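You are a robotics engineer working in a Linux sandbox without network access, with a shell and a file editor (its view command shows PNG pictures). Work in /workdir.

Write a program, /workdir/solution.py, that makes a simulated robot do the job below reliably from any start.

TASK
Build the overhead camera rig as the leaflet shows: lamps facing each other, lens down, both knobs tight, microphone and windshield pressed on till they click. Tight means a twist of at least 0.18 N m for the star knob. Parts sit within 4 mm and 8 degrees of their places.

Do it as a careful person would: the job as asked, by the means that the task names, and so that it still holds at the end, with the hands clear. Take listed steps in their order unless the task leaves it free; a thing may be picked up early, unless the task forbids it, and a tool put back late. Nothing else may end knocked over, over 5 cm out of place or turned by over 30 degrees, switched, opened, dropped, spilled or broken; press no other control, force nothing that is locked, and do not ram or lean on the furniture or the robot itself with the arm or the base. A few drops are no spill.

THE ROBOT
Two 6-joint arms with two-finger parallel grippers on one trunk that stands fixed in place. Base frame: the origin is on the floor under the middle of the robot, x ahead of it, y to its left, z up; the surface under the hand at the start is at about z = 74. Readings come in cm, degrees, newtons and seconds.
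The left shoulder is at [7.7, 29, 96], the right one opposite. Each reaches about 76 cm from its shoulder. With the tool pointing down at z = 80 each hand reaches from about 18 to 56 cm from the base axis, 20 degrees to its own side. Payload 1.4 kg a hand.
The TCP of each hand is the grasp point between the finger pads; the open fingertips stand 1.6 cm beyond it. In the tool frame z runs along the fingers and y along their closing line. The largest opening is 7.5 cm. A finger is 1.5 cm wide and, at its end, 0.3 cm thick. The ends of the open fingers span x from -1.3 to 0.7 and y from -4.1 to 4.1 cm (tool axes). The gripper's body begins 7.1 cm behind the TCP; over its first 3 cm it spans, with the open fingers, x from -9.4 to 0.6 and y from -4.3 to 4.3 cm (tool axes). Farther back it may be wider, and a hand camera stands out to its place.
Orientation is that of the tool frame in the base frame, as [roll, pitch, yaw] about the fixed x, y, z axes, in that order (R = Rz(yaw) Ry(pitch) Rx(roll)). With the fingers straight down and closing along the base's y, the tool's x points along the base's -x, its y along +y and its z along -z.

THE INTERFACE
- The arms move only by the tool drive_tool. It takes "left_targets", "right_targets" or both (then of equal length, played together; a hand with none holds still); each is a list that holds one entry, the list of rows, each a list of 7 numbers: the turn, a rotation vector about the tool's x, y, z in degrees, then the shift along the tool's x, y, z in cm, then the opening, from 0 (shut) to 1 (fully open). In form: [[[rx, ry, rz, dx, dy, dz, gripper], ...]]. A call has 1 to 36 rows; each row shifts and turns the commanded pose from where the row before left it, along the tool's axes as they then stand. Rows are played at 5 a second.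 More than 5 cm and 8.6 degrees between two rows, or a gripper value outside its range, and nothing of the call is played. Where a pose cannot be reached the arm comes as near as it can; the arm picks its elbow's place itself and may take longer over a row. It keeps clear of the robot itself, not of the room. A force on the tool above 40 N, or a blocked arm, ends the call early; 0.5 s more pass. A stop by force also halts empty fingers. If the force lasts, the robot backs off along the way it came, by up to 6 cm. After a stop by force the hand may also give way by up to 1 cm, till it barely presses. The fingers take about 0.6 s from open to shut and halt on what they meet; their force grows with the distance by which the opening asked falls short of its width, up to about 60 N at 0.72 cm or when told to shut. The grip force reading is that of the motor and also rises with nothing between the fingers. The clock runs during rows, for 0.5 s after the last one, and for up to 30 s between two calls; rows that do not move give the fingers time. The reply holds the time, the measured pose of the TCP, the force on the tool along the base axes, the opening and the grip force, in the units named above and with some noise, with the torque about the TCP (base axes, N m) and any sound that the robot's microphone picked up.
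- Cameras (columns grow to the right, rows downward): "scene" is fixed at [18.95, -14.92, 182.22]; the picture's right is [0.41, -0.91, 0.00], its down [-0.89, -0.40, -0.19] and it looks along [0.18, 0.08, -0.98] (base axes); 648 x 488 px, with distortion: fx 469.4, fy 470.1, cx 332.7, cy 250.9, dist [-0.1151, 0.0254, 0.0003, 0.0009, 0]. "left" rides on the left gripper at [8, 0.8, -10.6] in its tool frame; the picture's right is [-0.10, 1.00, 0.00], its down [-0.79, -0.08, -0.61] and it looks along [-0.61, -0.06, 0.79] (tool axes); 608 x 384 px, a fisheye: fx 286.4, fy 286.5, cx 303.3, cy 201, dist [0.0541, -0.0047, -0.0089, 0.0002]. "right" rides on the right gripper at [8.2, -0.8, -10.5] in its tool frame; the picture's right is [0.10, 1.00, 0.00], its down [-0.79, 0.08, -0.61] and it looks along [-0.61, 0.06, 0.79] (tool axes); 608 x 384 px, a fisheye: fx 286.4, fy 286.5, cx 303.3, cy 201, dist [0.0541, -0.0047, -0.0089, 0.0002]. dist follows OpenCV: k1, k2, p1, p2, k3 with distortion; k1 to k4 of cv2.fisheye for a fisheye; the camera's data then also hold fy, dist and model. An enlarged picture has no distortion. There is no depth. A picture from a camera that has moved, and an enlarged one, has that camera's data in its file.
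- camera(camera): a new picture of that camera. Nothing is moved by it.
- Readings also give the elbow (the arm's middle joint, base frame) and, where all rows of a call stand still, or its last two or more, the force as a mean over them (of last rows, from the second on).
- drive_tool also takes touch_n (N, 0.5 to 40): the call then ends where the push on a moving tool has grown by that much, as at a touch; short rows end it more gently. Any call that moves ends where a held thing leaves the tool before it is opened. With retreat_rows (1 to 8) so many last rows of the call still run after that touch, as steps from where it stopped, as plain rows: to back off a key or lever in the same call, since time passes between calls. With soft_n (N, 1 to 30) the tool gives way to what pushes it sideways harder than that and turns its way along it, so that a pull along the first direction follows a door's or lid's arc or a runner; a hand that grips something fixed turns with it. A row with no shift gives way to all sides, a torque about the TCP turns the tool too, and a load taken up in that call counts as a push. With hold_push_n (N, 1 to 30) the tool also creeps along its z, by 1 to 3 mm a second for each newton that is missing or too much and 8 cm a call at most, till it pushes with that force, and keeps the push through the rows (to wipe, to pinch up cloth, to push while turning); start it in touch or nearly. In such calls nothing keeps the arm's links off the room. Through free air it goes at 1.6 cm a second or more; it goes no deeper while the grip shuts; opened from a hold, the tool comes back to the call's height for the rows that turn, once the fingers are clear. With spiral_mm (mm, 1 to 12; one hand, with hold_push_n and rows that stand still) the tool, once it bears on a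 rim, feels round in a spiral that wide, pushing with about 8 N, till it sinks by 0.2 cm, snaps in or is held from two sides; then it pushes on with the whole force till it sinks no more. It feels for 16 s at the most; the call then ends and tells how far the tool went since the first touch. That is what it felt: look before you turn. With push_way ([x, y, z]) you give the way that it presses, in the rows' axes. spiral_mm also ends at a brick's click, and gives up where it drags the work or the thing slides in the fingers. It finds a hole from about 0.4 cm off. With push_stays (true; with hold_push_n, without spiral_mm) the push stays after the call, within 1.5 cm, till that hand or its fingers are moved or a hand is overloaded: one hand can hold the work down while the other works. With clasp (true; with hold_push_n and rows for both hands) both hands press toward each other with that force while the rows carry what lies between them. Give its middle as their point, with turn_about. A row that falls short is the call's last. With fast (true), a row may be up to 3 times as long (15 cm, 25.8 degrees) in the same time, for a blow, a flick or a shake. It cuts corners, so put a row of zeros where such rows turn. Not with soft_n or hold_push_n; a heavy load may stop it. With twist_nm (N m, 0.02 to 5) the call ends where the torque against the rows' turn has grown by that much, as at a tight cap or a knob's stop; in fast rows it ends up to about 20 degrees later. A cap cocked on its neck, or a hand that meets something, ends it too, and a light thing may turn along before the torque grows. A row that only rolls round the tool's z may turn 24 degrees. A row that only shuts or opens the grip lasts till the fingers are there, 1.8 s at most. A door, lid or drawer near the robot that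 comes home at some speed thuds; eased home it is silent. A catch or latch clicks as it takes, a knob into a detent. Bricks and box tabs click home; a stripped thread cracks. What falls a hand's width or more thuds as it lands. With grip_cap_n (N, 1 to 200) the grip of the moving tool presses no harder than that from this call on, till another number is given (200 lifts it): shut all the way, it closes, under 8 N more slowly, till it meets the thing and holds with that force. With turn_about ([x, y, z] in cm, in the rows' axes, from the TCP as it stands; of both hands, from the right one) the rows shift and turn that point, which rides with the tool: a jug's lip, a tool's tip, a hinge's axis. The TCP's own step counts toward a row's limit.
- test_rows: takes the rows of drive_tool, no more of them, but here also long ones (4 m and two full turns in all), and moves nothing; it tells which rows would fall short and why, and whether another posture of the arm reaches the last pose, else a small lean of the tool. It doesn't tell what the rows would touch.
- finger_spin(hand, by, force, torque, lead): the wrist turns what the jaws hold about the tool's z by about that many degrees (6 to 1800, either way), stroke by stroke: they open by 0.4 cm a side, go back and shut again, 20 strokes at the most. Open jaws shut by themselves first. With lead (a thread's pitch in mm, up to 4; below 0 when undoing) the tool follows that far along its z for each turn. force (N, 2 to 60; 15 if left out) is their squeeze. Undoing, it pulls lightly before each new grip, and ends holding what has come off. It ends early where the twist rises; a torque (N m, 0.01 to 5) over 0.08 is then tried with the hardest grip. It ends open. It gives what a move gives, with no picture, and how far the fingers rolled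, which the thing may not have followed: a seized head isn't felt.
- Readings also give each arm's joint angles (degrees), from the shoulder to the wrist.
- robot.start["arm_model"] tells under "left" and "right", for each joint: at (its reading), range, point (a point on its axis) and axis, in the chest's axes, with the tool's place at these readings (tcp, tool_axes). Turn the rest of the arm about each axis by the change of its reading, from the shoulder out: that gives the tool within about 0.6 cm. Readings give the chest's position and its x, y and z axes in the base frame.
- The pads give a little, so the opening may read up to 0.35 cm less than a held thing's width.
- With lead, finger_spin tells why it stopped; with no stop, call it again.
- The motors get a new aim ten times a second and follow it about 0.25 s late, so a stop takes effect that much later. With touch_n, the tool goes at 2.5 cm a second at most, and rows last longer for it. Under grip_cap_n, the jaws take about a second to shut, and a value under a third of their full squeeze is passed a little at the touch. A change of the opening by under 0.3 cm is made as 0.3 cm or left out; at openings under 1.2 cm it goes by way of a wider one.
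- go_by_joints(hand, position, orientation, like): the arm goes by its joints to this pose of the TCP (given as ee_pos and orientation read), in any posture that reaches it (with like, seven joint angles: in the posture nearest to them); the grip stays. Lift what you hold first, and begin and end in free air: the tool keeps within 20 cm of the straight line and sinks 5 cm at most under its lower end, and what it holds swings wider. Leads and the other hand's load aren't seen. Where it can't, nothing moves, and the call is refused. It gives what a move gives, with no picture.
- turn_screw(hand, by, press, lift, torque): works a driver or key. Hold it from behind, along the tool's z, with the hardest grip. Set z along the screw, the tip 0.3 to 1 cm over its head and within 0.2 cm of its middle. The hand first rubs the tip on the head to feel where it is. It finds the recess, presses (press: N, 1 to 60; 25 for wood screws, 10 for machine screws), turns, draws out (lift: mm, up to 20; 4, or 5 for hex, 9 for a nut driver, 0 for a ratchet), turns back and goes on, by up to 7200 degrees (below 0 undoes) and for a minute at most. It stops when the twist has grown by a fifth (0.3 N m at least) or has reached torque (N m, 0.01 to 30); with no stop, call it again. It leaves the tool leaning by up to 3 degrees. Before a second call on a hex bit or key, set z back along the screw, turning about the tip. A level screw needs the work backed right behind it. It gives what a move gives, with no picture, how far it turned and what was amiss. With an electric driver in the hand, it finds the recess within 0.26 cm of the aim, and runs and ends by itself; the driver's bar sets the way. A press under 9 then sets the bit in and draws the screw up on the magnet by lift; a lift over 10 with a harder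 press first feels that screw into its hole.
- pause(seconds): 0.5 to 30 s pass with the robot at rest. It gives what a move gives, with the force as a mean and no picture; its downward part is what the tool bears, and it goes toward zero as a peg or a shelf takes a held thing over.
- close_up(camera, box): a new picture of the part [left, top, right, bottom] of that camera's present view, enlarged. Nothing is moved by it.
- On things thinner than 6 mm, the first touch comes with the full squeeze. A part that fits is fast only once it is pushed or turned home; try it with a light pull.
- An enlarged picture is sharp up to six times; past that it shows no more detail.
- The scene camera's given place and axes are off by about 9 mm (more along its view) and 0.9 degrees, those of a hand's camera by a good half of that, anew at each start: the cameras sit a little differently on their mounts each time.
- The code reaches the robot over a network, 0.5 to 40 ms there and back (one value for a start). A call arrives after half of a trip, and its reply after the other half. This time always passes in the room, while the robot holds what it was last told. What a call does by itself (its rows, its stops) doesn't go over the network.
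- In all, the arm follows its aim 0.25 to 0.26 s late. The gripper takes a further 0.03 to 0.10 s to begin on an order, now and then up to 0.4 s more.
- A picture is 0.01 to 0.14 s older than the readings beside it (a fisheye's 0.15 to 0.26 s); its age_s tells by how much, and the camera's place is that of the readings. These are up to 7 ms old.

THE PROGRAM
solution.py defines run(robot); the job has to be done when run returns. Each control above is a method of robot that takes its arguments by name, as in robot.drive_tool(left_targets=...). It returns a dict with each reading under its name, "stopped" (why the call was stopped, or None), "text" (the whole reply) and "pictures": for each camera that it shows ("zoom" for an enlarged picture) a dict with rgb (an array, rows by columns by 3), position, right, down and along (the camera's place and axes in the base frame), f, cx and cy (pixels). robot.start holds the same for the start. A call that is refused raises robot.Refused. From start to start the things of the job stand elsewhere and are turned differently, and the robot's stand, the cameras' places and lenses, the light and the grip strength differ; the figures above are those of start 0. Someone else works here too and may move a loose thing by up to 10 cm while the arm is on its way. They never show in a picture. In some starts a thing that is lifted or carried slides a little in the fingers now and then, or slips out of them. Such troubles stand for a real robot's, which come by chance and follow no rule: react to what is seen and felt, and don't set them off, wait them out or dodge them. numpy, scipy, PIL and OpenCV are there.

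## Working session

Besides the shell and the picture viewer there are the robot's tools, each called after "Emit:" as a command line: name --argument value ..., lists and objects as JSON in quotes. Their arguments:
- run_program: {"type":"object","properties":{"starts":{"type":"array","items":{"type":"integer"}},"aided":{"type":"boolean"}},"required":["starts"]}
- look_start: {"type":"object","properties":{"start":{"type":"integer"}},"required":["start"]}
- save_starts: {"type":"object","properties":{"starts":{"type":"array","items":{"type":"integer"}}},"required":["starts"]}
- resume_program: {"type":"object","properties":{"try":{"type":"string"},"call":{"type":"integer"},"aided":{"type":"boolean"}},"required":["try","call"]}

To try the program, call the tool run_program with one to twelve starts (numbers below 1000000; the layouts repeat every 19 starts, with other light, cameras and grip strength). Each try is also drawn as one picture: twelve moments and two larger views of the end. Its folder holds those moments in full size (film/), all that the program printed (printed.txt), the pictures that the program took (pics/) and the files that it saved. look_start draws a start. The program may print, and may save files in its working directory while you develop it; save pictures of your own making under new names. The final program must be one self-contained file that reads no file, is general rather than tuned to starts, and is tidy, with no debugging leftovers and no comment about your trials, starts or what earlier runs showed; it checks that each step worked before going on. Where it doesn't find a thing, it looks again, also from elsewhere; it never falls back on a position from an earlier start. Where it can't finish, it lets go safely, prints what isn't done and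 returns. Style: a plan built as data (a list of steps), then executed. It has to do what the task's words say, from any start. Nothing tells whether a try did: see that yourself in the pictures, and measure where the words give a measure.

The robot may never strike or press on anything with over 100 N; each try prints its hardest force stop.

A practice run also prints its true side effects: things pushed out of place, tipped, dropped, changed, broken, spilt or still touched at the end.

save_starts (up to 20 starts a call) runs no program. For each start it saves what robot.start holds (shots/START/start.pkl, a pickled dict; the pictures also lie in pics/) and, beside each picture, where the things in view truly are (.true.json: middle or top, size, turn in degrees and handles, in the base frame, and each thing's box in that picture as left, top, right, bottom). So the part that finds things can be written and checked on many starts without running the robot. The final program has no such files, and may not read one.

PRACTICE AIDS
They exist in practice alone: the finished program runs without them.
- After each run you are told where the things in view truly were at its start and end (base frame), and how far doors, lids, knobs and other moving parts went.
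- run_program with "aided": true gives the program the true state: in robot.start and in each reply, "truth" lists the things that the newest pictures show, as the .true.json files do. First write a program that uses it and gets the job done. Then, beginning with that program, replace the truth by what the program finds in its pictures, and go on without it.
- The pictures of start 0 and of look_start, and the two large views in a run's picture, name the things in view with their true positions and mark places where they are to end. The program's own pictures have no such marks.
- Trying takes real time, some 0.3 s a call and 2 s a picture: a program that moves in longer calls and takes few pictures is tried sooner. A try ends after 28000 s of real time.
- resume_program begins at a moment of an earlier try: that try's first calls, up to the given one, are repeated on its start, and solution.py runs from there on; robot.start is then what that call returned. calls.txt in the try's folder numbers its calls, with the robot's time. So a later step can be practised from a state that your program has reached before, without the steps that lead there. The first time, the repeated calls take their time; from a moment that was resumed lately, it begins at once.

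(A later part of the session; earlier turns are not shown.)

```bash
cd /workdir && cat dev/src/c_arm.py dev/src/d_lens.py
```

```text
# -------------------------------------------------------------------------------------- arms

JOINT_LOW = np.array([-148, -88, 22, -88, 15, -118])
JOINT_HIGH = np.array([173, 118, 145, 88, 165, 118])
STIFFNESS = np.radians([80, 80, 80, 10, 10, 10])        # N m per degree by which a joint is held off its aim
FRICTION = np.array([.15, .25, .3, .3, .35, .3])        # how far each joint trails its aim in free air
FULL_GAP = 7.5


def links(side, q):
    """The frames of the six links and of the tool, for one set of joint angles or for many."""
    q = np.moveaxis(q, -1, 0)
    frames = [at(6, 30 * side, 96) @ rz(-side * q[0])]
    for joint in (at(2) @ ry(q[1]), at(z=26.4) @ ry(q[2] - 90), at(24.5, 0, 6) @ ry(q[3]),
                  at(7.4) @ rz(side * (q[4] - 90)), rx(-side * q[5]), at(16.63, 0, -4.4) @ ry(90)):
        frames.append(frames[-1] @ joint)
    return frames


def joints_for(side, T):
    """Inverse kinematics. A pose out of reach gives a straight elbow, which lies outside the limits."""
    wrist = apply(T, [-4.4, 0, -16.63]) - [6, 30 * side, 96]
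    bearing = np.degrees(np.arctan2(wrist[..., 1], wrist[..., 0]))
    R = rz(-bearing) @ T @ ry(-90)
    pitch = (np.arctan2(-R[..., 2, 0], R[..., 0, 0]) + np.pi / 2) % (2 * np.pi) - np.pi / 2
    yaw, roll = np.arcsin(np.clip(R[..., 1, 0], -1, 1)), np.arctan2(-R[..., 1, 2], R[..., 1, 1])
    out = length(wrist[..., :2]) - 2 - 7.4 * np.cos(pitch)
    up = wrist[..., 2] + 7.4 * np.sin(pitch)
    upper, fore = 26.4, np.hypot(24.5, 6)
    bend = np.arccos(np.clip((out ** 2 + up ** 2 - upper ** 2 - fore ** 2) / (2 * upper * fore), -1, 1))
    shoulder = np.arctan2(out, up) - np.arctan2(fore * np.sin(bend), upper + fore * np.cos(bend))
    elbow = bend + np.arctan2(6, 24.5)
    return np.degrees(np.stack([-side * np.radians(bearing), shoulder, elbow, pitch - shoulder - elbow + np.pi / 2,
                                np.pi / 2 + side * yaw, -side * roll], -1))


def slack(q):
    """The distance to the nearest joint limit."""
    return np.minimum(q - JOINT_LOW, JOINT_HIGH - q).min(-1)


def joint_axes(side):
    """For each link: about which of its axes it turns, and which way."""
    return [(2, -side), (1, 1), (1, 1), (1, 1), (2, side), (0, -side)]


def joint_torques(side, q, point, force):
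    """The torques that exert a force at a point."""
    return np.array([sign * np.cross(point - T[:3, 3], force) @ T[:3, axis] / 100
                     for T, (axis, sign) in zip(links(side, q), joint_axes(side))])


def gravity_torques(side, q):
    frames = links(side, q)
    masses = [(1.47, (0, 0, 13)), (.98, (12, 0, 5.4)), (.47, (5, 0, 5)), (.4, (2, 0, 0)), (.75, (8.5, 0, -.3))]
    total, moment, weight = np.zeros(np.shape(q)), 0, 0
    for j in range(5, 0, -1):
        mass, centre = masses[j - 1]
        moment, weight = moment + mass * apply(frames[j], centre), weight + mass
        axis, sign = joint_axes(side)[j]
        lever = moment - weight * frames[j][..., :3, 3]
        total[..., j] = sign * (np.cross(lever, -.0981 * UP) * frames[j][..., :3, axis]).sum(-1)
    return total


def finger_shape(gap):
    sections = [box((-.57, .64), (0, .29), (1.58, 1.58)), box((-2.96, .85), (.01, .63), (-1.36, -1.36)),
                box((-7.3, .95), (.24, 2.52), (-6.2, -6.2))]
    return Shape(black=twice([np.vstack(sections[:2]), np.vstack(sections[1:])], y=max(gap, .02) / 2))


def palm_shape(gap):
    """The rest of the hand, roughly: it only serves to tell what is hidden."""
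    return Shape(black=twice([box((-9.4, 1.1), (.05, 2.7), (-7, -4.6))], y=max(gap, .02) / 2)
                 + [box((-9.4, 1.1), 9, (-8.6, -6.2)), lathe((3, -19), (3, -8), sides=8) - [4.4, 0, 0]])


def finger_balls(gap):
    """Balls (x, y, z, radius) that fill the fingers. For many gaps, a set of balls for each."""
    rows = [(1.45, .15, -.6, 3), (.7, .2, -1.2, 3), (0, .25, -1.7, 4), (-.8, .3, -2.3, 4), (-1.7, .35, -3, 4),
            (-2.8, .6, -3.9, 4), (-4.2, .9, -5.3, 4), (-5.9, 1.25, -8.3, 5)]
    balls = np.array([(x, side * (r - .03 * min(z, 0)), z, r) for z, r, heel, count in rows
                      for x in np.linspace(heel, min(.45, .95 - r), count) for side in (1, -1)])
    return balls + np.multiply.outer(gap, np.sign(balls) * [0, .5, 0, 0])


PALM_BALLS = [(x, y, -8.2, 1.9) for x in (-8.2, -5.7, -3.1, -.6) for y in (-3.1, 0, 3.1)] + [
    (-4.4, 0, z, 4) for z in (-11, -14, -17)] + [(x, 0, -12.2, 1.3) for x in (.5, 3, 5.5)]
LINK_BALLS = {2: [(x, 0, 6, 4.8) for x in (6, 12, 18, 24.5)], 3: [(7.4, 0, 6.5, 5), (3.5, 0, 3, 4.5)]}


class Arm:
    """One arm: where its tool truly is for given motor readings, learnt from what its camera sees."""

    # Uncertainty of the arm's footing (6), joint zeros (6), sag per N m (6) and camera mount (6).
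    PRIOR = np.array([1.5, 1.5, 1.5, 1.5, 1.5, 1.5] + [2.5] * 6 + [.01, .1, .1, .25, .6, .3] + [.6] * 3 + [1] * 3)
    USUAL = np.array([0] * 12 + [0, .07, .07, .2, .5, 0] + [0] * 6, float)
    # How far a single pose strays from the learnt model.
    STRAY = np.array([.08] * 3 + [.15] * 3)

    def __init__(self, name, start):
        self.name, self.side = name, 1 if name == 'left' else -1
        self.lens = Lens(start['pictures'][name])
        self.errors, self.doubt = self.USUAL.copy(), np.diag(self.PRIOR ** 2)
        self.sightings, self.mount_sighting = [], None
        self.correction = np.eye(4)
        self.tool = Frame(np.eye(4))
        self.fingers, self.palm = Frame(np.eye(4), self.tool), Frame(np.eye(4), self.tool)
        self.held, self.opening, self.gap = None, 1.0, None
        self.aim, self.lead = None, np.zeros(6)     # the motors' aim as a pose, and how far friction keeps it ahead
        self.located = False                        # whether the hand's pose has been seen since it last travelled
        self.read(start)
        self.given_mount = inv(self.reading) @ self.lens.given_pose
        self.camera = Frame(self.given_mount, self.tool)

    def read(self, reply):
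        R = Rotation.from_euler('xyz', reply[self.name + '_orientation'], degrees=True).as_matrix()
        self.reading = pose(reply[self.name + '_ee_pos'], R)
        self.q = joints_for(self.side, self.reading)
        self.force = np.array(reply[self.name + '_force'])  #dbg
        self.torque = np.array(reply[self.name + '_torque'])
        if self.aim is None or reply.get('stopped'):
            self.aim = self.reading
        ahead = joints_for(self.side, self.aim) - self.q
        self.lead = np.clip(ahead, -FRICTION, FRICTION)
        self.strain = STIFFNESS * (ahead - self.lead)
        self.tool.T = self.correction @ self.bent_pose()
        gap = reply[self.name + '_finger_gap']
        if self.gap is None or abs(gap - self.gap) > .02:
            self.gap, self.fingers.shape, self.palm.shape = gap, finger_shape(gap), palm_shape(gap)

    def footing(self, errors):
        foot = at(6, 30 * self.side, 96)
        return foot @ motion(errors[:6]) @ inv(foot)

    def true_links(self, q, errors=None):
        errors = self.errors if errors is None else errors
        bent = q + errors[6:12] + errors[12:18] * gravity_torques(self.side, q)
        return [self.footing(errors) @ frame for frame in links(self.side, bent)]

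    def true_pose(self, q, errors=None):
        return self.true_links(q, errors)[-1]

    def bent_pose(self):
        """The tool's present pose by the model, with the arm bent by what it presses on."""
        return self.true_pose(self.q - self.errors[12:18] * self.strain)

    def feel_free(self):
        """Takes it that the hand touches nothing, so that only friction keeps the joints from their aim."""
        self.aim, self.strain = links(self.side, self.q + self.lead)[-1], np.zeros(6)
        self.tool.T = self.correction @ self.bent_pose()

    def solve(self, T):
        """The motor angles that bring the tool to the true pose T."""
        bent = joints_for(self.side, inv(self.correction @ self.footing(self.errors)) @ T)
        q = bent - self.errors[6:12]
        for _ in range(2):
            q = bent - self.errors[6:12] - self.errors[12:18] * gravity_torques(self.side, q)
        return q

    def slack(self, q):
        return np.minimum(slack(q), slack(q + self.errors[6:12]))

    def balls(self, q, gap, load=None):
        """Balls that fill the hand, its load and the forearm, for each set of joint angles."""
        frames = self.true_links(q)
        lens = apply(self.given_mount, [0, 0, -1.5])
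        groups = [(frames[6], finger_balls(gap)), (frames[6], np.array(PALM_BALLS + [(*lens, 2.7)]))]
        groups += [(frames[j], np.array(balls)) for j, balls in LINK_BALLS.items()]
        if load is not None:
            balls = load.shape.outline()
            groups.append((frames[6] @ load.T, balls))
        placed = []
        for frame, balls in groups:
            centres = apply(self.correction @ frame, balls[..., :3])
            placed.append(np.concatenate([centres, np.broadcast_to(balls[..., 3:], centres.shape[:-1] + (1,))], -1))
        return np.concatenate(placed, -2)

    def room_for(self, load, q):
        """The least distance between the load and the arm's own upper arm, for each set of joint angles."""
        frames = self.true_links(q)
        points = apply(inv(frames[1]) @ frames[6] @ load.T, load.shape.outline()[:, :3])
        return length(points - points.clip(0, [0, 0, 26.4])).min(-1) - 6

    def bulk(self):
        """A few large balls that enclose the arm as it stands."""
        frames = self.true_links(self.q)
        parts = {1: [(0, 0, z, 6) for z in (9, 18, 26.4)], **LINK_BALLS,
                 6: [(-1, 0, -1, 5.2), (-4.4, 0, -7, 8), (-4.4, 0, -15, 5), (7, 0, -11.5, 4.5)]}
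        return np.array([(*apply(frames[j], ball[:3]), ball[3]) for j, balls in parts.items() for ball in balls])

    def screen(self):
        """Balls that fill what of the arm may hide things from the other arm's camera, but for the fingers."""
        fingers = len(finger_balls(self.gap))
        return np.vstack([self.balls(self.q, self.gap)[fingers:], self.bulk()[:3]])

    def camera_pose(self, q, errors):
        return self.true_pose(q, errors) @ self.given_mount @ motion(errors[18:])

    def camera_jacobian(self, q, onward=np.eye(4)):
        """How a frame that rides on the camera moves with each of the errors."""
        here = self.camera_pose(q, self.errors) @ onward
        moved = [self.camera_pose(q, self.errors + 1e-3 * step) @ onward for step in np.eye(24)]
        return np.stack([delta(here, there) for there in moved], -1) * 1e3

    def uncertainty(self, onward):
        """The covariance of the present pose of a frame that rides on the camera."""
        J = self.camera_jacobian(self.q, onward)
        return 2 * (J @ self.doubt @ J.T + np.diag(self.STRAY ** 2))

    def pixels(self, points):
        return self.lens.project(apply(inv(self.camera.world), points))

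    def learn(self):
        """Fits the arm's errors to all sightings: motor angles, the camera's pose there, and its covariance."""
        for _ in range(3):
            H = np.diag(self.PRIOR ** -2.0)
            b = H @ (self.USUAL - self.errors)
            if self.mount_sighting:
                seen, covariance = self.mount_sighting
                weight = np.linalg.inv(covariance)
                H[18:, 18:] += weight
                b[18:] += weight @ (delta(self.given_mount, seen) - self.errors[18:])
            if self.sightings:
                q, seen, covariance = map(np.array, zip(*self.sightings))
                misses, J = delta(self.camera_pose(q, self.errors), seen), self.camera_jacobian(q)
                weights = np.linalg.inv(covariance + np.diag(self.STRAY ** 2))
                surprise = np.einsum('ni,nij,nj->n', misses, weights, misses)
                weights /= (1 + surprise / max(20, 3 * np.median(surprise)))[:, None, None]
                H += np.einsum('nia,nij,njb->ab', J, weights, J, optimize=True)
                b += np.einsum('nia,nij,nj->a', J, weights, misses, optimize=True)
            self.doubt = np.linalg.inv(H)
            self.errors = self.errors + self.doubt @ b
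        self.camera.T = self.given_mount @ motion(self.errors[18:])
        self.correct(self.bent_pose())

    def correct(self, T):
        """Takes T as the tool's present pose, and nearby poses as off by the same amount."""
        self.correction = T @ inv(self.bent_pose())
        self.tool.T = T


# ------------------------------------------------------------------------------------ vision

class Lens:
    """The projection of a picture: fisheye, or pinhole for an enlarged one."""

    def __init__(self, picture):
        axes = np.array([picture['right'], picture['down'], picture['along']]).T
        self.given_pose = pose(picture['position'], Rotation.from_matrix(axes).as_matrix())
        self.focal = np.array([picture['f'], picture.get('fy', picture['f'])])
        self.centre = np.array([picture['cx'], picture['cy']])
        self.size = np.array(picture['rgb'].shape[1::-1])
        self.fisheye = np.r_[picture['dist'][::-1], 1] if picture.get('model') == 'fisheye' else None

    def project(self, points):
        if self.fisheye is None:
            return points[..., :2] / np.maximum(points[..., 2:], 1e-3) * self.focal + self.centre
        off_axis = np.minimum(np.arctan2(length(points[..., :2]), points[..., 2]), 1.5)[..., None]
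        return unit(points[..., :2]) * off_axis * np.polyval(self.fisheye, off_axis ** 2) * self.focal + self.centre

    def rays(self, pixels):
        flat = (pixels - self.centre) / self.focal
        if self.fisheye is None:
            return unit(np.concatenate([flat, np.ones_like(flat[..., :1])], -1))
        off_axis = radius = length(flat)[..., None]
        for _ in range(6):
            off_axis = radius / np.polyval(self.fisheye, off_axis ** 2)
        return np.concatenate([unit(flat) * np.sin(off_axis), np.cos(off_axis)], -1)

    def shows(self, pixels, border=0):
        return ((pixels >= border) & (pixels <= self.size - 1 - border)).all(-1)


MIX = np.array([[1 / 3, 1 / 3, 1 / 3], [1.5, -1.5, 0], [-.5, -.5, 1]], np.float32)
TINTS = np.array([colour or [np.nan] * 3 for colour in COLOURS.values()]) @ MIX.T


def sample(image, pixels):
    """The image's values at an array of pixel positions."""
    flat = np.asarray(pixels, np.float32).reshape(-1, 2)
    padded = np.resize(flat, (len(flat) // 512 + 1, 512, 2))
    values = cv2.remap(image, padded, None, cv2.INTER_LINEAR, borderMode=cv2.BORDER_REPLICATE)
    return values.reshape(-1, *image.shape[2:])[:len(flat)].reshape(pixels.shape[:-1] + image.shape[2:])


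def cast(frames, origin, rays):
    """Distance, normal, material and index of the shaped frame that each ray meets first."""
    distance, normal = np.full(len(rays), np.inf), np.zeros((len(rays), 3))
    material, index = np.zeros(len(rays), int), np.full(len(rays), -1)
    for i, frame in enumerate(frames):
        T = frame.world
        centre = apply(T, frame.shape.middle) - origin
        near = np.flatnonzero(centre @ centre - np.maximum(rays @ centre, 0) ** 2 < frame.shape.radius ** 2)
        if len(near):
            t, n, m = frame.shape.cast(apply(inv(T), origin), rays[near] @ T[:3, :3])
            first = t < distance[near]
            near = near[first]
            distance[near], normal[near], material[near], index[near] = t[first], n[first] @ T[:3, :3].T, m[first], i
    return distance, normal, material, index


def screened(eye, points, balls):
    """Whether any of the balls lies between the eye and each point."""
    rays, centres = points - eye, balls[:, :3] - eye[..., None, :]
    along = ((centres * rays[..., None, :]).sum(-1) / (rays ** 2).sum(-1)[..., None]).clip(0, 1)
    return (length(centres - along[..., None] * rays[..., None, :]) < balls[:, 3]).any(-1)


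@dataclass
class Edges:
    """Points on the visible edges of one thing in one view."""
    view: object
    thing: Frame
    points: np.ndarray      # in the thing's frame
    pixels: np.ndarray
    normals: np.ndarray
    contrast: np.ndarray    # the expected step in colour along each normal; zero where unknown
    scale: float            # pixels per cm

    def match(self, reach):
        """Finds each point's edge in the picture within `reach` cm, favouring a shift that all agree on."""
        R = int(np.clip(reach * self.scale, 3, 70))
        steps, along = np.arange(-R, R + 1), self.normals[:, ::-1] * [1, -1]
        lines = self.pixels[:, None] + np.arange(-R - 1, R + 2)[:, None] * self.normals[:, None]
        profile = sum(sample(self.view.features, lines + a * along[:, None]) for a in (-2, 0, 2)) / 3
        slope = (profile[:, 2:] - profile[:, :-2]) / (profile[..., :1].mean(1, keepdims=True) + 20)
        expected = length(self.contrast)[:, None]
        response = np.where(expected > 0, (slope * unit(self.contrast)[:, None]).sum(2), length(slope))
        strength = np.clip((response - .02) / (.06 + .1 * expected), 0, 1) * np.where(expected > 0, 1, .6)
        rows, centre, width = np.arange(len(lines)), 0, R
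        if R > 6:
            width = max(R // 3, 3)
            shifts = grid(*[np.linspace(-.75 * R, .75 * R, 19)] * 2).reshape(-1, 2)
            offsets = np.clip(np.round(shifts @ self.normals.T), -R, R).astype(int)
            blurred = ndimage.uniform_filter1d(ndimage.maximum_filter1d(strength, width), width)
            votes = blurred[rows, offsets + R].mean(1) * (1 - .15 * (length(shifts) / R) ** 2)
            centre = offsets[votes.argmax(), :, None]
        peak = response == ndimage.maximum_filter1d(response, 3)
        peak[:, [0, -1]] = False
        merit = peak * (strength + .3 * response) * np.exp(-((steps - centre) / width) ** 2)
        j = merit.argmax(1).clip(1, 2 * R - 1)
        before, top, after = response[rows, j - 1], response[rows, j], response[rows, j + 1]
        offset = steps[j] + np.clip(.5 * (before - after) / np.minimum(before - 2 * top + after, -1e-6), -.5, .5)
        self.found = self.pixels + offset[:, None] * self.normals
        self.weight = strength[rows, j] * peak[rows, j]
        self.noise, self.width = .45 + .012 * self.scale, width

    def misses(self):
        return ((self.found - self.view.pixels(apply(self.thing.world, self.points))) * self.normals).sum(1)

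    def hits(self):
        return (np.minimum(3 * self.weight, 1) * (np.abs(self.misses()) < 2.2 * self.noise)).sum()

    def jacobian(self, frames):
        points = apply(self.thing.world, self.points)
        moved = self.view.pixels(points + 1e-3 * np.eye(3)[:, None]) - self.view.pixels(points)
        gradient = (moved * self.normals).sum(2).T * 1e3
        J = np.zeros((len(points), len(frames), 6))
        for i, frame in enumerate(frames):
            sign = self.thing.rides_on(frame) - self.view.camera.rides_on(frame)
            if sign:
                T = frame.world
                local = gradient @ T[:3, :3]
                J[:, i] = sign * np.c_[local, np.radians(np.cross(apply(inv(T), points), local))]
        return J.reshape(len(points), -1)


class View:
    """One picture, with the frame of the camera that took it and the balls that fill the other arm."""

    def __init__(self, picture, arm, screen):
        self.screen = screen
        self.lens, self.rgb = Lens(picture), picture['rgb'].astype(np.float32)
        self.features = cv2.GaussianBlur(self.rgb, (0, 0), .8) @ MIX.T
        self.arm, self.q, self.camera, self.hand = arm, arm.q, arm.camera, [arm.fingers, arm.palm]

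    def freeze(self):
        """Leaves the view where it was taken, so that it stays true when the arm moves on."""
        camera = Frame(self.camera.world)
        self.hand = [Frame(inv(camera.T) @ part.world, camera, part.shape) for part in self.hand]
        self.camera = camera
        return self

    def pixels(self, points):
        return self.lens.project(apply(inv(self.camera.world), points))

    def edges(self, thing, others, spacing=5):
        shape, T, eye = thing.shape, thing.world, self.camera.world[:3, 3]
        scale = self.lens.focal[0] / length(apply(T, shape.middle) - eye)
        facing = ((apply(inv(T), eye) - shape.corners[shape.edges[:, 0]])[:, None] * shape.normals).sum(2) > 0
        ends = apply(T, shape.corners)[shape.edges[(facing[:, 0] != facing[:, 1]) | (shape.crease & facing.all(1))]]
        spans = length(unit(ends[:, 0] - eye) - unit(ends[:, 1] - eye)) * self.lens.focal[0]
        counts = (spans / max(spacing, scale / 6) + np.arange(len(ends)) * .618 % 1).astype(int)
        edge = np.repeat(np.arange(len(ends)), counts)
        share = (np.arange(len(edge)) - (np.cumsum(counts) - counts)[edge] + .5) / counts[edge]
        tangents = (ends[:, 1] - ends[:, 0])[edge]
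        points = ends[edge, 0] + tangents * share[:, None]
        inside = self.lens.shows(self.pixels(points), 4) & ~screened(eye, points, self.screen)
        points, tangents = points[inside], unit(tangents[inside])
        across = unit(np.cross(points - eye, tangents))
        frames = list(dict.fromkeys([thing, *others, *self.hand]))
        (d1, n1, m1, _), (d2, n2, m2, _) = [cast(frames, eye, unit(points + a * across - eye)) for a in (.004, -.004)]
        seen = (np.maximum(d1, d2) > length(points - eye) - .05) & (
            (m1 != m2) | ((n1 * n2).sum(1) < .85) | (np.abs(np.minimum(d1, 1e3) - np.minimum(d2, 1e3)) > .25))
        if seen.sum() < 4:
            return None
        points, tangents, across, a, b = points[seen], tangents[seen], across[seen], TINTS[m1[seen]], TINTS[m2[seen]]
        pixels = self.pixels(points)
        normals = unit(self.pixels(points + .01 * tangents) - pixels)[:, ::-1] * [1, -1]
        scales = ((self.pixels(points + .01 * across) - pixels) * normals).sum(1) / .01
        normals *= np.sign(scales)[:, None]
        contrast = np.nan_to_num((a - b) / ((a + b)[:, :1] / 2 + 20))
        contrast[length(contrast) < .3] = 0
        return Edges(self, thing, apply(inv(T), points), pixels, normals, contrast, np.median(np.abs(scales)))


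def spread(frame, shift, turning, axes=np.eye(4)):
    """A covariance of a frame's pose in its own axes, from standard deviations along the given axes."""
    R = np.kron(np.eye(2), frame.world[:3, :3].T @ axes[:3, :3])
    return R @ np.diag(np.r_[np.broadcast_to(shift, 3), np.broadcast_to(turning, 3)] ** 2.0) @ R.T


def on_table(frame, shift=1.0, yaw=12.0):
    return spread(frame, (shift, shift, .02), (.2, .2, yaw))


def in_slot(frame):
    return spread(frame, (.15, .15, .05), (2, 2, 3))


def in_hand(frame):
    """The pads fix a part along their closing line; it can slide and swivel between them."""
    return spread(frame, (.4, .08, .4), (2, 8, 2), frame.parent.world)


def in_seat(frame):
    return spread(frame, .3, 4)


def in_place(frame):
    """The rig has some play, and the more so the higher up."""
    sway = .03 + .006 * (frame.world[2, 3] - TABLE)
    return spread(frame, (sway, sway, .03), .5)


@dataclass
class Fit:
    support: dict       # per thing: the share of its edges that the pictures bear out
    clearest: dict      # the same in the one picture that shows it best
    poorest: dict       # and in the one that bears it out least
    information: dict   # per frame: what the pictures alone tell about it

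    def covariance(self, frame):
        return np.linalg.inv(self.information[frame] + 1e-3 * np.eye(6))


def fit(views, things, others, priors, reaches=(.5, .2, .08, .05)):
    """Moves the frames in `priors` (frame: covariance) till the things' edges lie on those in the pictures."""
    frames = list(priors)
    starts = [frame.T for frame in frames]
    prior = linalg.block_diag(*[np.linalg.inv(priors[frame]) for frame in frames])
    for reach in reaches:
        found = [e for view in views for thing in things if (e := view.edges(thing, [*things, *others]))]
        for edges in found:
            edges.match(reach)
        for relax in (.5, .3, .2, .12):
            H, b = np.zeros_like(prior), np.zeros(len(prior))
            for edges in found:
                misses, J = edges.misses(), edges.jacobian(frames)
                tolerance = max(relax * edges.width, 1.5 * edges.noise)
                if relax == .5:
                    tolerance += np.median(np.abs(misses))
                weight = edges.weight / (1 + (misses / tolerance) ** 2) ** 2 / edges.noise ** 2
                weight *= min(1, 50 / len(misses))
                H, b = H + J.T @ (J * weight[:, None]), b + J.T @ (misses * weight)
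            drift = np.concatenate([delta(start, frame.T) for start, frame in zip(starts, frames)])
            for frame, step in zip(frames, np.linalg.solve(H + prior, b - prior @ drift).reshape(-1, 6)):
                frame.T = frame.T @ motion(step)
    support, clearest, poorest = {}, {}, {}
    for thing in things:
        hits, counts = np.array([(0, 0)] + [(e.hits(), len(e.points)) for e in found if e.thing is thing]).T
        support[thing], clearest[thing] = hits.sum() / (counts.sum() + 5), (hits / (counts + 15)).max()
        poorest[thing] = min(((hits + 10) / (counts + 10)).min(), clearest[thing])
    information = {frame: H[6 * i:6 * i + 6, 6 * i:6 * i + 6] for i, frame in enumerate(frames)}
    return Fit(support, clearest, poorest, information)
```

```bash
cd /workdir && cat dev/src/e_find.py dev/src/f_plan.py
```

```text
# ---------------------------------------------------------------------------- finding things

# Ranges of log brightness, log red/green and log blue/green, each relative to the table's.
CLASSES = {
    'table': ((-.75, .5), (-.055, .055), (-.055, .055)), 'black': ((-4, -.58), (-.1, .45), (-.2, .35)),
    'pale': ((-.6, 2), (.06, .33), (-.1, .25)), 'pink': ((-.4, 1), (.42, .8), (-.12, .15)),
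    'red': ((-2, 0), (.75, 3), (-.4, .4)), 'yellow': ((-1, 1), (.2, .6), (-3, -.6)),
    'wood': ((-1.3, .4), (.25, .85), (-.9, -.13)), 'blue': ((-2, 1), (-2, .35), (.26, 3))}
CELL = .5
FLOOR_PLAN = np.arange(15, 85, CELL), np.arange(-72, 66, CELL)


def hidden(view, arms):
    """A mask of the pixels in which the robot may be in the way."""
    pixels = grid(*[np.arange(0, n, 4) + 1.5 for n in view.lens.size[::-1]])[..., ::-1]
    camera, own = view.camera.world, view.lens.rays(pixels.reshape(-1, 2))
    rays = own @ camera[:3, :3].T
    mask = (cast(view.hand, camera[:3, 3], rays)[3] >= 0) | (own[:, 2] < .52)
    for arm in arms:
        if arm is not view.arm:
            centres, radii = arm.bulk()[:, :3] - camera[:3, 3], arm.bulk()[:, 3]
            mask |= ((centres ** 2).sum(1) - np.maximum(rays @ centres.T, 0) ** 2 < radii ** 2).any(1)
    mask = ndimage.binary_dilation(mask.reshape(pixels.shape[:2]))
    return cv2.resize(mask.astype(np.float32), tuple(view.lens.size.tolist()))


def classify(view, arms):
    """An image with one channel for each colour class and a last one that tells where the room is seen."""
    seen = hidden(view, arms) < .1
    rgb = cv2.GaussianBlur(view.rgb, (0, 0), .7) + 8
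    features = np.log(np.dstack([rgb.mean(2), rgb[..., 0] / rgb[..., 1], rgb[..., 2] / rgb[..., 1]]))
    spots = view.pixels(grid(np.arange(28, 62), np.arange(-50, 50), [TABLE]).reshape(-1, 3))
    spots = spots[view.lens.shows(spots) & (sample(seen.astype(np.float32), spots) > .5)]
    tints = sample(features, spots)
    like = length(tints[::10, None, 1:] - tints[:, 1:]) < .05
    features -= np.median(tints[like[like.sum(1).argmax()]], axis=0)
    masks = [cv2.inRange(features, *np.transpose(ranges)) > 0 for ranges in CLASSES.values()]
    return (np.dstack([*masks, seen]) & seen[..., None]).astype(np.uint8) * 255


def spot_rig(view):
    """Where a wide view alone puts the rig, going by its pink mat; None if it is not seen well."""
    count, labels, stats, _ = cv2.connectedComponentsWithStats(view.classes[..., list(CLASSES).index('pink')].copy())
    if count < 2:
        return None
    pixels = np.argwhere(labels == 1 + stats[1:, cv2.CC_STAT_AREA].argmax())[:, ::-1]
    eye, rays = view.camera.world[:3, 3], view.lens.rays(pixels) @ view.camera.world[:3, :3].T
    points = eye + rays * (TABLE + 1.66 - eye[2]) / np.minimum(rays[:, 2:], -.1)
    middle, (width, depth), yaw = cv2.minAreaRect(points[:, :2].astype(np.float32))
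    yaw = (yaw + 90 * (width > depth) + 90) % 180 - 90
    best, support = None, .55
    for nudge in (0, 6, -6):
        rig = Thing(BASE, at(*middle, TABLE) @ rz(yaw + nudge) @ at(.57))
        result = fit([view], [rig], [], {rig: spread(rig, 3, 5)}, (2.5, 1.6, 1, .6, .4, .25, .15))
        if result.support[rig] > support:
            best, support = rig.T, result.support[rig]
    return best


class Evidence:
    """For each cell of the space above the table: the share of the wide views that show each colour class there."""

    def __init__(self, views):
        self.views = views
        self.cells = grid(*FLOOR_PLAN, TABLE + CELL * np.arange(18)).astype(np.float32)
        self.taken = np.zeros(self.cells.shape[:3], bool)
        votes = 0
        for view in views:
            pixels = view.pixels(self.cells)
            weight = view.lens.shows(pixels) / length(self.cells - view.camera.world[:3, 3]) ** 2
            votes = votes + sample(view.classes, pixels) * weight.astype(np.float32)[..., None]
        self.share = dict(zip(CLASSES, np.moveaxis(votes[..., :-1] / (votes[..., -1:] + .005), -1, 0)))
        bare = np.argwhere(ndimage.binary_opening(self.share['table'][..., 0] > .5, np.ones((7, 7))))
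        outline = cv2.convexHull(bare[:, ::-1].astype(np.int32))
        top = cv2.fillConvexPoly(np.zeros(self.taken.shape[:2], np.uint8), outline, 1)
        self.top = ndimage.binary_erosion(top, iterations=2)[..., None]

    def take(self, thing):
        """Marks the cells that a known thing accounts for."""
        near = length(self.cells - thing.middle) < thing.shape.radius + 1
        self.taken[near] |= thing.shape.distance(apply(inv(thing.world), self.cells[near])) < .6

    def best_views(self, point, count=7):
        """The nearest of the views that show a point."""
        def shown(view):
            pixel = view.pixels(point[None])
            return view.lens.shows(pixel, 8)[0] and sample(view.classes, pixel)[0, -1] > 127
        return sorted(filter(shown, self.views), key=lambda view: length(view.camera.world[:3, 3] - point))[:count]

    def guesses(self, kind, count=8):
        """Places where the cells within a thing would have its colours and those around it the table's.

        Gives a score and the likely poses for each of the best places."""
        pad, (nx, ny) = int(kind.shape.radius / CELL) + 5, self.cells.shape[:2]
        free = ~self.taken & self.top
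        inner = sum(self.share[name] for name in kind.colours).clip(0, 1) * free
        inner *= np.sqrt((2.5 * ndimage.maximum_filter(self.share[kind.colours[0]], 3)).clip(0, 1))
        outer = np.maximum(np.maximum.accumulate((2 * self.share['table']).clip(0, 1), axis=2), .7 * ~free)
        inner, outer = [np.pad(np.moveaxis(a, 2, 0), [(0, 0), (pad, pad), (pad, pad)]) for a in (inner, outer)]

        def mean(layers, points):
            cells = np.round(points / CELL).astype(int) + [pad, pad, 0]
            return sum(layers[k, i:i + nx, j:j + ny] for i, j, k in cells) / len(cells)

        scores, yaws, random = [], [], np.random.default_rng(0)
        for rest in kind.rests:
            corners = apply(rest, kind.shape.bounds)
            low, high = corners.min(0) - [1.5, 1.5, 0], np.minimum(corners.max(0) + 1.5, [99, 99, 8.5])
            points = random.uniform(low, high, (6000, 3))
            distance = kind.shape.outside(apply(inv(rest), points))
            within, around = points[distance < -.1][:90], points[(distance > .8) & (distance < 1.5)][:60]
            turns = np.arange(0, kind.period(rest), min(20, 45 / kind.shape.radius))
            stack = [mean(inner, apply(rz(a), within)) * mean(outer, apply(rz(a), around)) for a in turns]
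            scores.append(np.max(stack, 0).ravel())
            yaws.append(turns[np.argmax(stack, 0)].ravel())
        scores, spots = np.array(scores) * self.top.ravel(), self.cells[:, :, 0].reshape(-1, 3)
        for _ in range(count):
            near = length(spots - spots[scores.max(0).argmax()]) < 3
            best = (scores * near).argmax(1)
            yield scores.max(), [pose(spots[i]) @ rz(yaw[i] + flip) @ rest
                                 for i, score, yaw, rest in zip(best, scores, yaws, kind.rests)
                                 if score[i] > .8 * scores.max()
                                 for flip in (0, 180) if not flip or kind.folds % 2 or abs(rest[2, 2]) < .99]
            scores[:, near] = 0

    def clutter(self):
        """The height of whatever else stands in each column of cells, and where the table is bare."""
        clear = self.share['table'] > .15
        bare = clear[..., 0] | ndimage.binary_dilation(self.taken.any(2), iterations=4)
        bare = ~ndimage.binary_opening(~bare, np.ones((2, 2)))
        on_table = np.maximum.accumulate(ndimage.binary_opening(bare, np.ones((5, 5))), axis=0)
        things = on_table & ~bare
        height = np.where(clear.any(2), CELL * clear.argmax(2), 14.0) * things
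        labels = ndimage.label(height > 9)[0]
        leaflet = (labels > 0) & (np.bincount(labels.ravel())[labels] > 150 / CELL ** 2)
        height[leaflet] = np.minimum(1.5 + 2.1 * CELL * np.cumsum(leaflet, axis=0), 35)[leaflet]
        height[:, ~on_table.any(0)] = 99
        return height, bare & on_table


def best_fit(views, things, others, priors, reaches, poses, enough=1.0):
    """Fits with the first thing starting from each of several poses, and keeps the best outcome.

    It ends once every picture bears the thing out `enough`. Gives the fit, and the poses that did nearly as well."""
    thing, starts, trials = things[0], {frame: frame.T for frame in priors}, []
    for thing.T in poses:
        for frame, T in starts.items():
            frame.T = T
        result = fit(views, things, others, {**priors, thing: thing.stance(thing)}, reaches)
        trials.append((result.support[thing] + .02 * (not trials), result, {frame: frame.T for frame in (thing, *priors)}))
        if result.poorest[thing] > enough:
            break
    note('      trials', np.array([trial[0] for trial in trials[:14]]), level=3 + (len(trials) < 2))  #dbg
    trials.sort(key=lambda trial: -trial[0])
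    support, result, ends = trials[0]
    for frame, T in ends.items():
        frame.T = T
    return result, [ends[thing] for other, _, ends in trials[1:] if other > .7 * support]


# ---------------------------------------------------------------------------------- planning

PEDESTAL = Shape(black=[box((-10, 16.5), 96, (78, 86.3))] + twice([lathe((6.5, 86), (6.5, 101), sides=8)], 6, 30))
CELLS = np.arange(0, 100.0), np.arange(-85, 85.0), np.arange(0, 50.0) + TABLE
APPROACH = 4.5      # the hand comes in and leaves along its fingers from at least this far
SPARE = 1.8         # the fingers open this much wider than a part to take it
RELEASE = 1.0       # and this much to let it go
LIFT = 3.0          # a part is lifted straight up at least this far
HOVER = 0.8         # and lined up this far above its seat's mouth
STOPOVER_COST = 1.5
MARGIN = 2.5        # on its way an arm keeps this far from everything
SWEEP = np.array([.7, .7, .55, .45, .35, .2])   # about how far the hand sweeps per degree of each joint


def apart(balls, bulk):
    """Roughly, the least distance between each set of balls and an arm's bulk."""
    balls = balls[..., ::3, None, :]
    return (length(balls[..., :3] - bulk[:, :3]) - balls[..., 3] - bulk[:, 3]).min((-1, -2))


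class Scene:
    """All that the arms have to keep clear of."""

    def __init__(self, arms):
        self.arms, self.things = arms, []
        self.shunned = []       # tool poses at which the present step has failed
        self.clutter = grid(*CELLS)[..., 2] - TABLE - 17
        self.free_table = np.zeros(self.clutter.shape[:2], bool)

    def furnish(self, height, bare):
        """Takes in the clutter's heights and the bare table, both given on the floor plan."""
        cells = np.moveaxis((grid(*CELLS[:2]) - [axis[0] for axis in FLOOR_PLAN]) / CELL, -1, 0)
        height = ndimage.map_coordinates(ndimage.maximum_filter(height, 2), cells, order=0, mode='nearest')
        self.clutter = ndimage.distance_transform_edt(CELLS[2] - TABLE >= height[..., None]) - .5
        self.free_table = ndimage.map_coordinates(bare, cells, order=0)

    def distance(self, points, ignore=(), within=5.0):
        """The distance from points to the nearest fixed or loose thing, where it is less than `within`."""
        cell = (points - [axis[0] for axis in CELLS]).T
        nearest = ndimage.map_coordinates(self.clutter, cell, order=1, mode='nearest')
        shapes = [(t.world, t.shape) for t in self.things if not any(t.rides_on(other) for other in ignore)]
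        for T, shape in shapes + [(np.eye(4), PEDESTAL)]:
            corners = apply(T, shape.bounds)
            low, high = corners.min(0), corners.max(0)
            near = True
            for axis in range(3):
                near = near & (np.abs(points[:, axis] - (low + high)[axis] / 2) < (high - low)[axis] / 2 + within)
            if near.any():
                nearest[near] = np.minimum(nearest[near], shape.distance(apply(inv(T), points[near])))
        return nearest

    def other(self, arm):
        return self.arms[self.arms[0] is arm]

    def clearance(self, arm, q, gap, ignore=(), load=None, other_arm=True):
        """The least distance between the arm and anything else, for each set of joint angles (3 cm at most)."""
        balls = arm.balls(q, gap, load)
        points, radii = balls[..., :3].reshape(-1, 3), balls[..., 3].ravel()
        nearest = np.minimum(self.distance(points, [*ignore, arm.tool], radii + 3), points[:, 2] - TABLE) - radii
        nearest = nearest.reshape(balls.shape[:-1]).min(-1)
        if load is not None:
            nearest = np.minimum(nearest, arm.room_for(load, q))
        return np.minimum(nearest, np.minimum(apart(balls, self.other(arm).bulk()) - 2, 3) if other_arm else 3)

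    def rate(self, arm, T, gap, ways, ignore):
        """The cost of working at each tool pose in T; infinite where it can't be done.

        `ways` lead from T to further poses that have to be free as well. The other arm will make room."""
        lean = angle_between(T[:, :3, 2], -UP)
        slant = np.abs(90 - angle_between(T[:, :3, 1], UP))
        cost = np.where((lean < 100) & (slant < 16), lean / 60 + slant / 6, np.inf)
        gap = np.minimum(np.broadcast_to(gap, cost.shape), FULL_GAP)
        room, clear = np.full(len(T), 90.0), np.full(len(T), 3.0)
        stations = [T] + [way(T) for way in ways]

        def room_at(poses, gaps):
            return self.clearance(arm, arm.solve(poses), gaps, ignore, other_arm=False)

        for poses in stations:
            live = np.isfinite(cost)
            room[live] = np.minimum(room[live], arm.slack(arm.solve(poses[live])))
            cost[room < 2] = np.inf
        for poses in stations:
            live = np.flatnonzero(np.isfinite(cost))
            for some in np.array_split(live, len(live) // 1500 + 1) if len(live) else ():
                clear[some] = np.minimum(clear[some], room_at(poses[some], gap[some]))
            cost[clear < .08] = np.inf
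        for failed in self.shunned:
            cost += 4 * (length(delta(failed, T) / [15, 15, 15, 25, 25, 25]) < 1)
        return cost + 8 / np.maximum(room, 1) + .3 / np.maximum(clear, .01)


def backed(distance):
    return lambda T: T @ at(z=-distance)


def raised(height):
    return lambda T: at(z=height) @ T


def standoff(shape, holds, gap):
    """How far the open hand has to back off from each hold of a shape to be well clear of it."""
    distances = APPROACH + 1.5 * np.arange(5)
    balls = finger_balls(np.minimum(gap, FULL_GAP))
    clear = [(shape.distance(apply(backed(d)(holds), balls[..., :3])) - balls[..., 3]).min(-1) > 1.2 for d in distances[:-1]]
    return distances[np.argmax(clear + [np.ones_like(clear[0])], axis=0)]


def ways_out(shape, holds, gap, count):
    """The ways by which `count` tool poses, which repeat these holds of a shape, are reached and left."""
    distance = np.resize(standoff(shape, holds, gap), count)
    return [backed(distance / 2), backed(distance)]


def swung(axis, angle):
    """Turns poses about the z axis of the frame `axis`."""
    return lambda T: axis @ rz(angle) @ inv(axis) @ T


@dataclass
class Options:
    """For each hold of a part: what it costs one arm at one place, and the tool's pose for it."""
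    cost: np.ndarray
    tool: np.ndarray


def rate_holds(scene, arm, thing, poses, ways, spare, chosen=slice(None), extra=0.0):
    """Rates the (chosen) holds of a thing at the best of several like poses, which may cost extra."""
    G, width, _ = [a[chosen] for a in thing.kind.holds]
    T = combine(poses, G)
    ways = ways + ways_out(thing.shape, G, width + spare, len(T))
    cost = scene.rate(arm, T, np.tile(width, len(poses)) + spare, ways, [thing]).reshape(len(poses), -1)
    cost += np.reshape(extra, (-1, 1))
    return Options(cost.min(0), T.reshape(len(poses), -1, 4, 4)[cost.argmin(0), np.arange(len(G))])


def rate_picks(scene, arm, thing, askew=0):
    """Rates the holds of a thing where it lies. Each number `askew` adds other ways to put the hand a little off them."""
    limits = (.2, .2, .4, 3, 3, 20) if thing.parent is None else (0, 0, .2, 5, 5, 5)
    offsets = np.random.default_rng(askew).uniform((-1, -1, 0, -1, -1, -1), 1, (20 if askew else 0, 6)) * limits
    offsets, middle = np.vstack([np.zeros(6), offsets]), pose(thing.middle)
    poses = combine(middle @ motion(offsets) @ inv(middle), thing.world @ thing.kind.symmetries)
    extra = np.repeat(length(offsets * (5, 5, 5, .3, .3, .25)), thing.kind.folds)
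    return rate_holds(scene, arm, thing, poses, [raised(LIFT)], SPARE, extra=extra)


def seat_poses(kind, seat):
    return seat @ (rz(np.arange(0, 360, 15)) if kind is KNOB else kind.symmetries)


def seat_ways(kind, seat):
    """Where else the hand has to get with a part at its seat: above it, and round with a knob."""
    return [raised(kind.depth + HOVER)] + [swung(seat, -a) for a in (30, 60) if kind is KNOB]


def rate_seats(scene, arm, thing, seat):
    return rate_holds(scene, arm, thing, seat_poses(thing.kind, seat), seat_ways(thing.kind, seat), RELEASE)


def free_spots(scene, thing, count=9):
    """Places on the table or on the rig's mat with room for a thing, spread over where the arms work well."""
    rig = next(t for t in scene.things if t.kind is BASE)
    spots = grid(np.arange(22, 56, 2), np.arange(-48, 49, 2), [TABLE]).reshape(-1, 3)
    spots = np.vstack([spots, apply(rig.world, [-.6, 0, 1.66])])
    size = thing.shape.radius
    ring = apply(rz(np.arange(0, 360, 30)), [size + 1.5, 0, 0])
    cells = np.round((spots[:, None] + ring)[..., :2] - [CELLS[0][0], CELLS[1][0]]).astype(int)
    on_table = scene.free_table[cells[..., 0], cells[..., 1]].all(1)
    room = scene.distance(spots + .8 * UP, [thing], 12) - size
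    room[-1] = scene.distance(spots[-1:] + 2 * UP, [thing, rig], 12)[0] - size if size < 4.5 else 0
    from_arm = np.hypot(spots[:, 0] - 6, np.abs(spots[:, 1]) - 30)
    merit = np.where(on_table & (room > 2), np.minimum(room, 7) - np.abs(from_arm - 35) / 4, -np.inf)
    chosen = []
    while len(chosen) < count and np.isfinite(merit.max()):
        chosen.append(spots[merit.argmax()])
        merit[length(spots - chosen[-1]) < 9] = -np.inf
    return chosen


def stopovers(scene, thing):
    """Poses in which a thing can be set down to be taken anew."""
    kind = thing.kind
    rests = [R for R in kind.rests if R is kind.rests[0] or R[2, 2] > .99] if kind.squeeze > 30 else []
    return [pose(spot) @ rz(yaw) @ R for spot in free_spots(scene, thing)
            for R in rests for yaw in np.arange(0, kind.period(R), 30)]


def shortlist(cost, count=24):
    """The indices of a spread of the cheaper finite costs."""
    order = np.argsort(cost)[:np.isfinite(cost).sum()]
    return order[np.unique((np.linspace(0, 1, count) ** 2 * (len(order) - 1)).astype(int))] if len(order) else order


def cheapest_at(scene, thing, poses, costs, spare):
    """For each pose of a thing: the least of the given costs per arm and hold plus the cost of using it there."""
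    best = np.full(len(poses), np.inf), [None] * len(poses)
    for arm, cost in costs.items():
        chosen = shortlist(cost)
        if not len(chosen):
            continue
        G, width, _ = [a[chosen] for a in thing.kind.holds]
        turns = thing.kind.symmetries[::3 if thing.kind.round else 1]
        T = combine(combine(poses, turns), G)
        ways = [raised(LIFT), ways_out(thing.shape, G, width + spare, len(T))[1]]
        total = scene.rate(arm, T, np.resize(width, len(T)) + spare, ways, [thing])
        total = total.reshape(len(poses), len(turns), -1).min(1) + cost[chosen]
        for i in np.flatnonzero(total.min(1) < best[0]):
            best[0][i], best[1][i] = total[i].min(), (arm, chosen[total[i].argmin()])
    return best


@dataclass
class Leg:
    """One carry: the arm, its hold of the part, where it takes it, and a stopover unless it ends in the seat."""
    cost: float
    arm: Arm = None
    hold: np.ndarray = None
    width: float = 0
    pick: np.ndarray = None
    stopover: np.ndarray = None


def plan_carry(scene, thing, seat, by_then=nullcontext, direct=True):
    """The first leg of the best way to bring a thing to its seat. `by_then` gives the scene for the last leg."""
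    G, width, hold_cost = thing.kind.holds
    with by_then():
        seats = {arm: rate_seats(scene, arm, thing, seat).cost + hold_cost for arm in scene.arms}
    best = Leg(np.inf)
    for askew in range(10):
        picks = {arm: rate_picks(scene, arm, thing, askew) for arm in scene.arms}
        for arm in scene.arms if direct else ():
            total = picks[arm].cost + seats[arm]
            i = total.argmin()
            if total[i] < best.cost:
                best = Leg(total[i], arm, G[i], width[i], picks[arm].tool[i])
        least = min(p.cost.min() for p in picks.values()) + min(c.min() for c in seats.values())
        poses = stopovers(scene, thing) if least + STOPOVER_COST + 2 < best.cost else []
        if poses:
            there, how = cheapest_at(scene, thing, poses, {a: picks[a].cost + hold_cost for a in picks}, RELEASE)
            poses, how, there = zip(*[row for row in zip(poses, how, there) if row[1]]) if any(how) else ([], [], [])
        if poses:
            with by_then():
                total = there + cheapest_at(scene, thing, poses, seats, SPARE)[0] + STOPOVER_COST
            k = total.argmin()
            if total[k] < best.cost:
                arm, i = how[k]
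                best = Leg(total[k], arm, G[i], width[i], picks[arm].tool[i], poses[k])
        if best.cost < least + 12 + 5 * askew:
            break
    return best


def plan_path(scene, arm, goal):
    """Joint angles to pass through on the way to `goal`, and the distance that the arm keeps from things on it.

    Free ways are grown out of both ends till two can be joined. The longer that takes, the closer they may pass."""
    ends, random = np.array([arm.q, goal]), np.random.default_rng(0)
    room = scene.clearance(arm, ends, arm.gap, load=arm.held)

    def headway(starts, stops):
        """Which share of each straight way is free."""
        counts = (length((stops - starts) * SWEEP) / min(margin, 1.2)).astype(int) + 2
        shares, leg = np.concatenate([np.linspace(0, 1, n) for n in counts]), np.repeat(np.arange(len(counts)), counts)
        q = stops[leg] - (stops - starts)[leg] * (1 - shares[:, None])
        needed = np.minimum((room - .15 + length((q[:, None] - ends) * SWEEP) / 6).min(1), margin)
        free = scene.clearance(arm, q, arm.gap, load=arm.held) >= needed
        return np.minimum.reduceat(np.where(free, 1, shares - 1 / (counts[leg] - 1)), counts.cumsum() - counts)

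    def grown(ways):
        """Further ways that go on from the outermost ones: up and back along the fingers, later also at random."""
        tips = np.array([way[-1] for way in ways])
        rarity = (length((tips[:, None] - tips) * SWEEP) < 4).sum(1) ** -2.0
        chosen = random.choice(len(ways), 50, p=rarity / rarity.sum())
        plain = random.random(50) < 1 / (1 + generation)
        up, back = plain * random.random((2, 50)) ** 2
        jolts = motion(random.normal(size=(50, 6)) * [4, 4, 4, 10, 10, 10] * ~plain[:, None])
        tips = tips[chosen]
        aims = arm.solve(raised(20 * up)(backed(10 * back)(arm.correction @ arm.true_pose(tips) @ jolts)))
        steps = (aims - tips) * headway(tips, aims).clip(0)[:, None]
        usable = (arm.slack(tips + steps) > 3) & (length(steps * SWEEP) > .8)
        return [np.vstack([ways[i], tip]) for i, tip in compress(zip(chosen, tips + steps), usable)]

    def shortened(route):
        if len(route) < 3:
            return list(route)
        return [route[0], *shortened(route[1 + np.flatnonzero(headway(route[0], route[1:]) == 1).max(initial=0):])]

    outward, inward = [ends[:1]], [ends[1:]]
    for generation, margin in enumerate([MARGIN] * 4 + [1.6] * 4 + [.9] * 8 if room[1] > -1 else []):
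        pairs = np.unique(random.integers(0, [len(outward), len(inward)], (96, 2)), axis=0)
        routes = [(np.vstack([outward[i], inward[j][::-1]]), outward[i][-1], inward[j][-1]) for i, j in pairs]
        routes.sort(key=lambda route: length(np.diff(route[0], axis=0) * SWEEP).sum())
        for first in range(0, len(routes), 12):
            some, starts, stops = zip(*routes[first:first + 12])
            for route in compress(some, headway(np.array(starts), np.array(stops)) == 1):
                return shortened(route), margin
        outward, inward = outward + grown(outward), inward + grown(inward)
        if generation > 1: note('   ways', len(outward), len(inward), np.ptp(arm.true_pose(np.array([w[-1] for w in inward]))[:, :3, 3], axis=0), level=4)  #dbg
    raise Mishap('there is no free way for the arm')


def plan_lookout(scene, arm, points, elsewhere):
    """Joint angles from which the arm's camera has a good view of some points, well away from the other arm."""
    other, spot = scene.other(arm), points.mean(0)
    q = np.random.default_rng(0).uniform([-35, -30, 50, -10, 50, -80], [70, 50, 135, 82, 130, 80], (30000, 6))
    q = np.vstack([arm.q, q])
    cameras = arm.camera_pose(q, arm.errors)
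    off_centre = arm.lens.project(apply(inv(cameras), spot)) - arm.lens.centre + [0, 95]
    sight = cameras[:, :3, 3] - spot
    merit = 30 / np.maximum(length(sight), 22) - length((q - arm.q) * SWEEP) / 250
    for viewer in [other] * int(length(other.tool.T[:3, 3] - spot) < 20) + [arm] * elsewhere:
        merit *= .3 + length(np.cross(unit(sight), unit(viewer.camera.world[:3, 3] - spot)))
    fitting = np.flatnonzero((np.abs(off_centre) < [160, 45]).all(1) & (cameras[:, 2, 3] > TABLE + 16))
    balls = arm.balls(q[fitting], arm.gap)
    low = (balls[..., 2] - balls[..., 3]).min(1) < TABLE + 11
    fitting = fitting[~low & (apart(balls, other.bulk()) > 7) & (arm.slack(q[fitting]) > 5)]
    fitting = fitting[np.argsort(-merit[fitting])[:600]]
    fitting = fitting[scene.clearance(arm, q[fitting], arm.gap) > 2.9]
    if not len(fitting):
        return None
    eyes = cameras[fitting, None, :3, 3]
    lines = points + np.linspace(.1, .95, 30)[:, None, None, None] * (eyes - points)
    blocked = (scene.distance(lines.reshape(-1, 3), [other.tool], 1) < 0).reshape(lines.shape[:-1]).any(0)
    blocked |= screened(eyes, points, np.vstack([other.balls(other.q, other.gap), other.screen()]))
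    blocked |= ~arm.lens.shows(arm.lens.project(apply(inv(cameras[fitting]), points)), np.array([75, 10]))
    merit = merit[fitting] * (1.05 - blocked.mean(1)) ** 2
    note('   lookout', arm.name, len(fitting), merit.max(), 1 - blocked.mean(1)[merit.argmax()], length(sight[fitting[merit.argmax()]]), level=2)  #dbg
    return q[fitting[merit.argmax()]]
```

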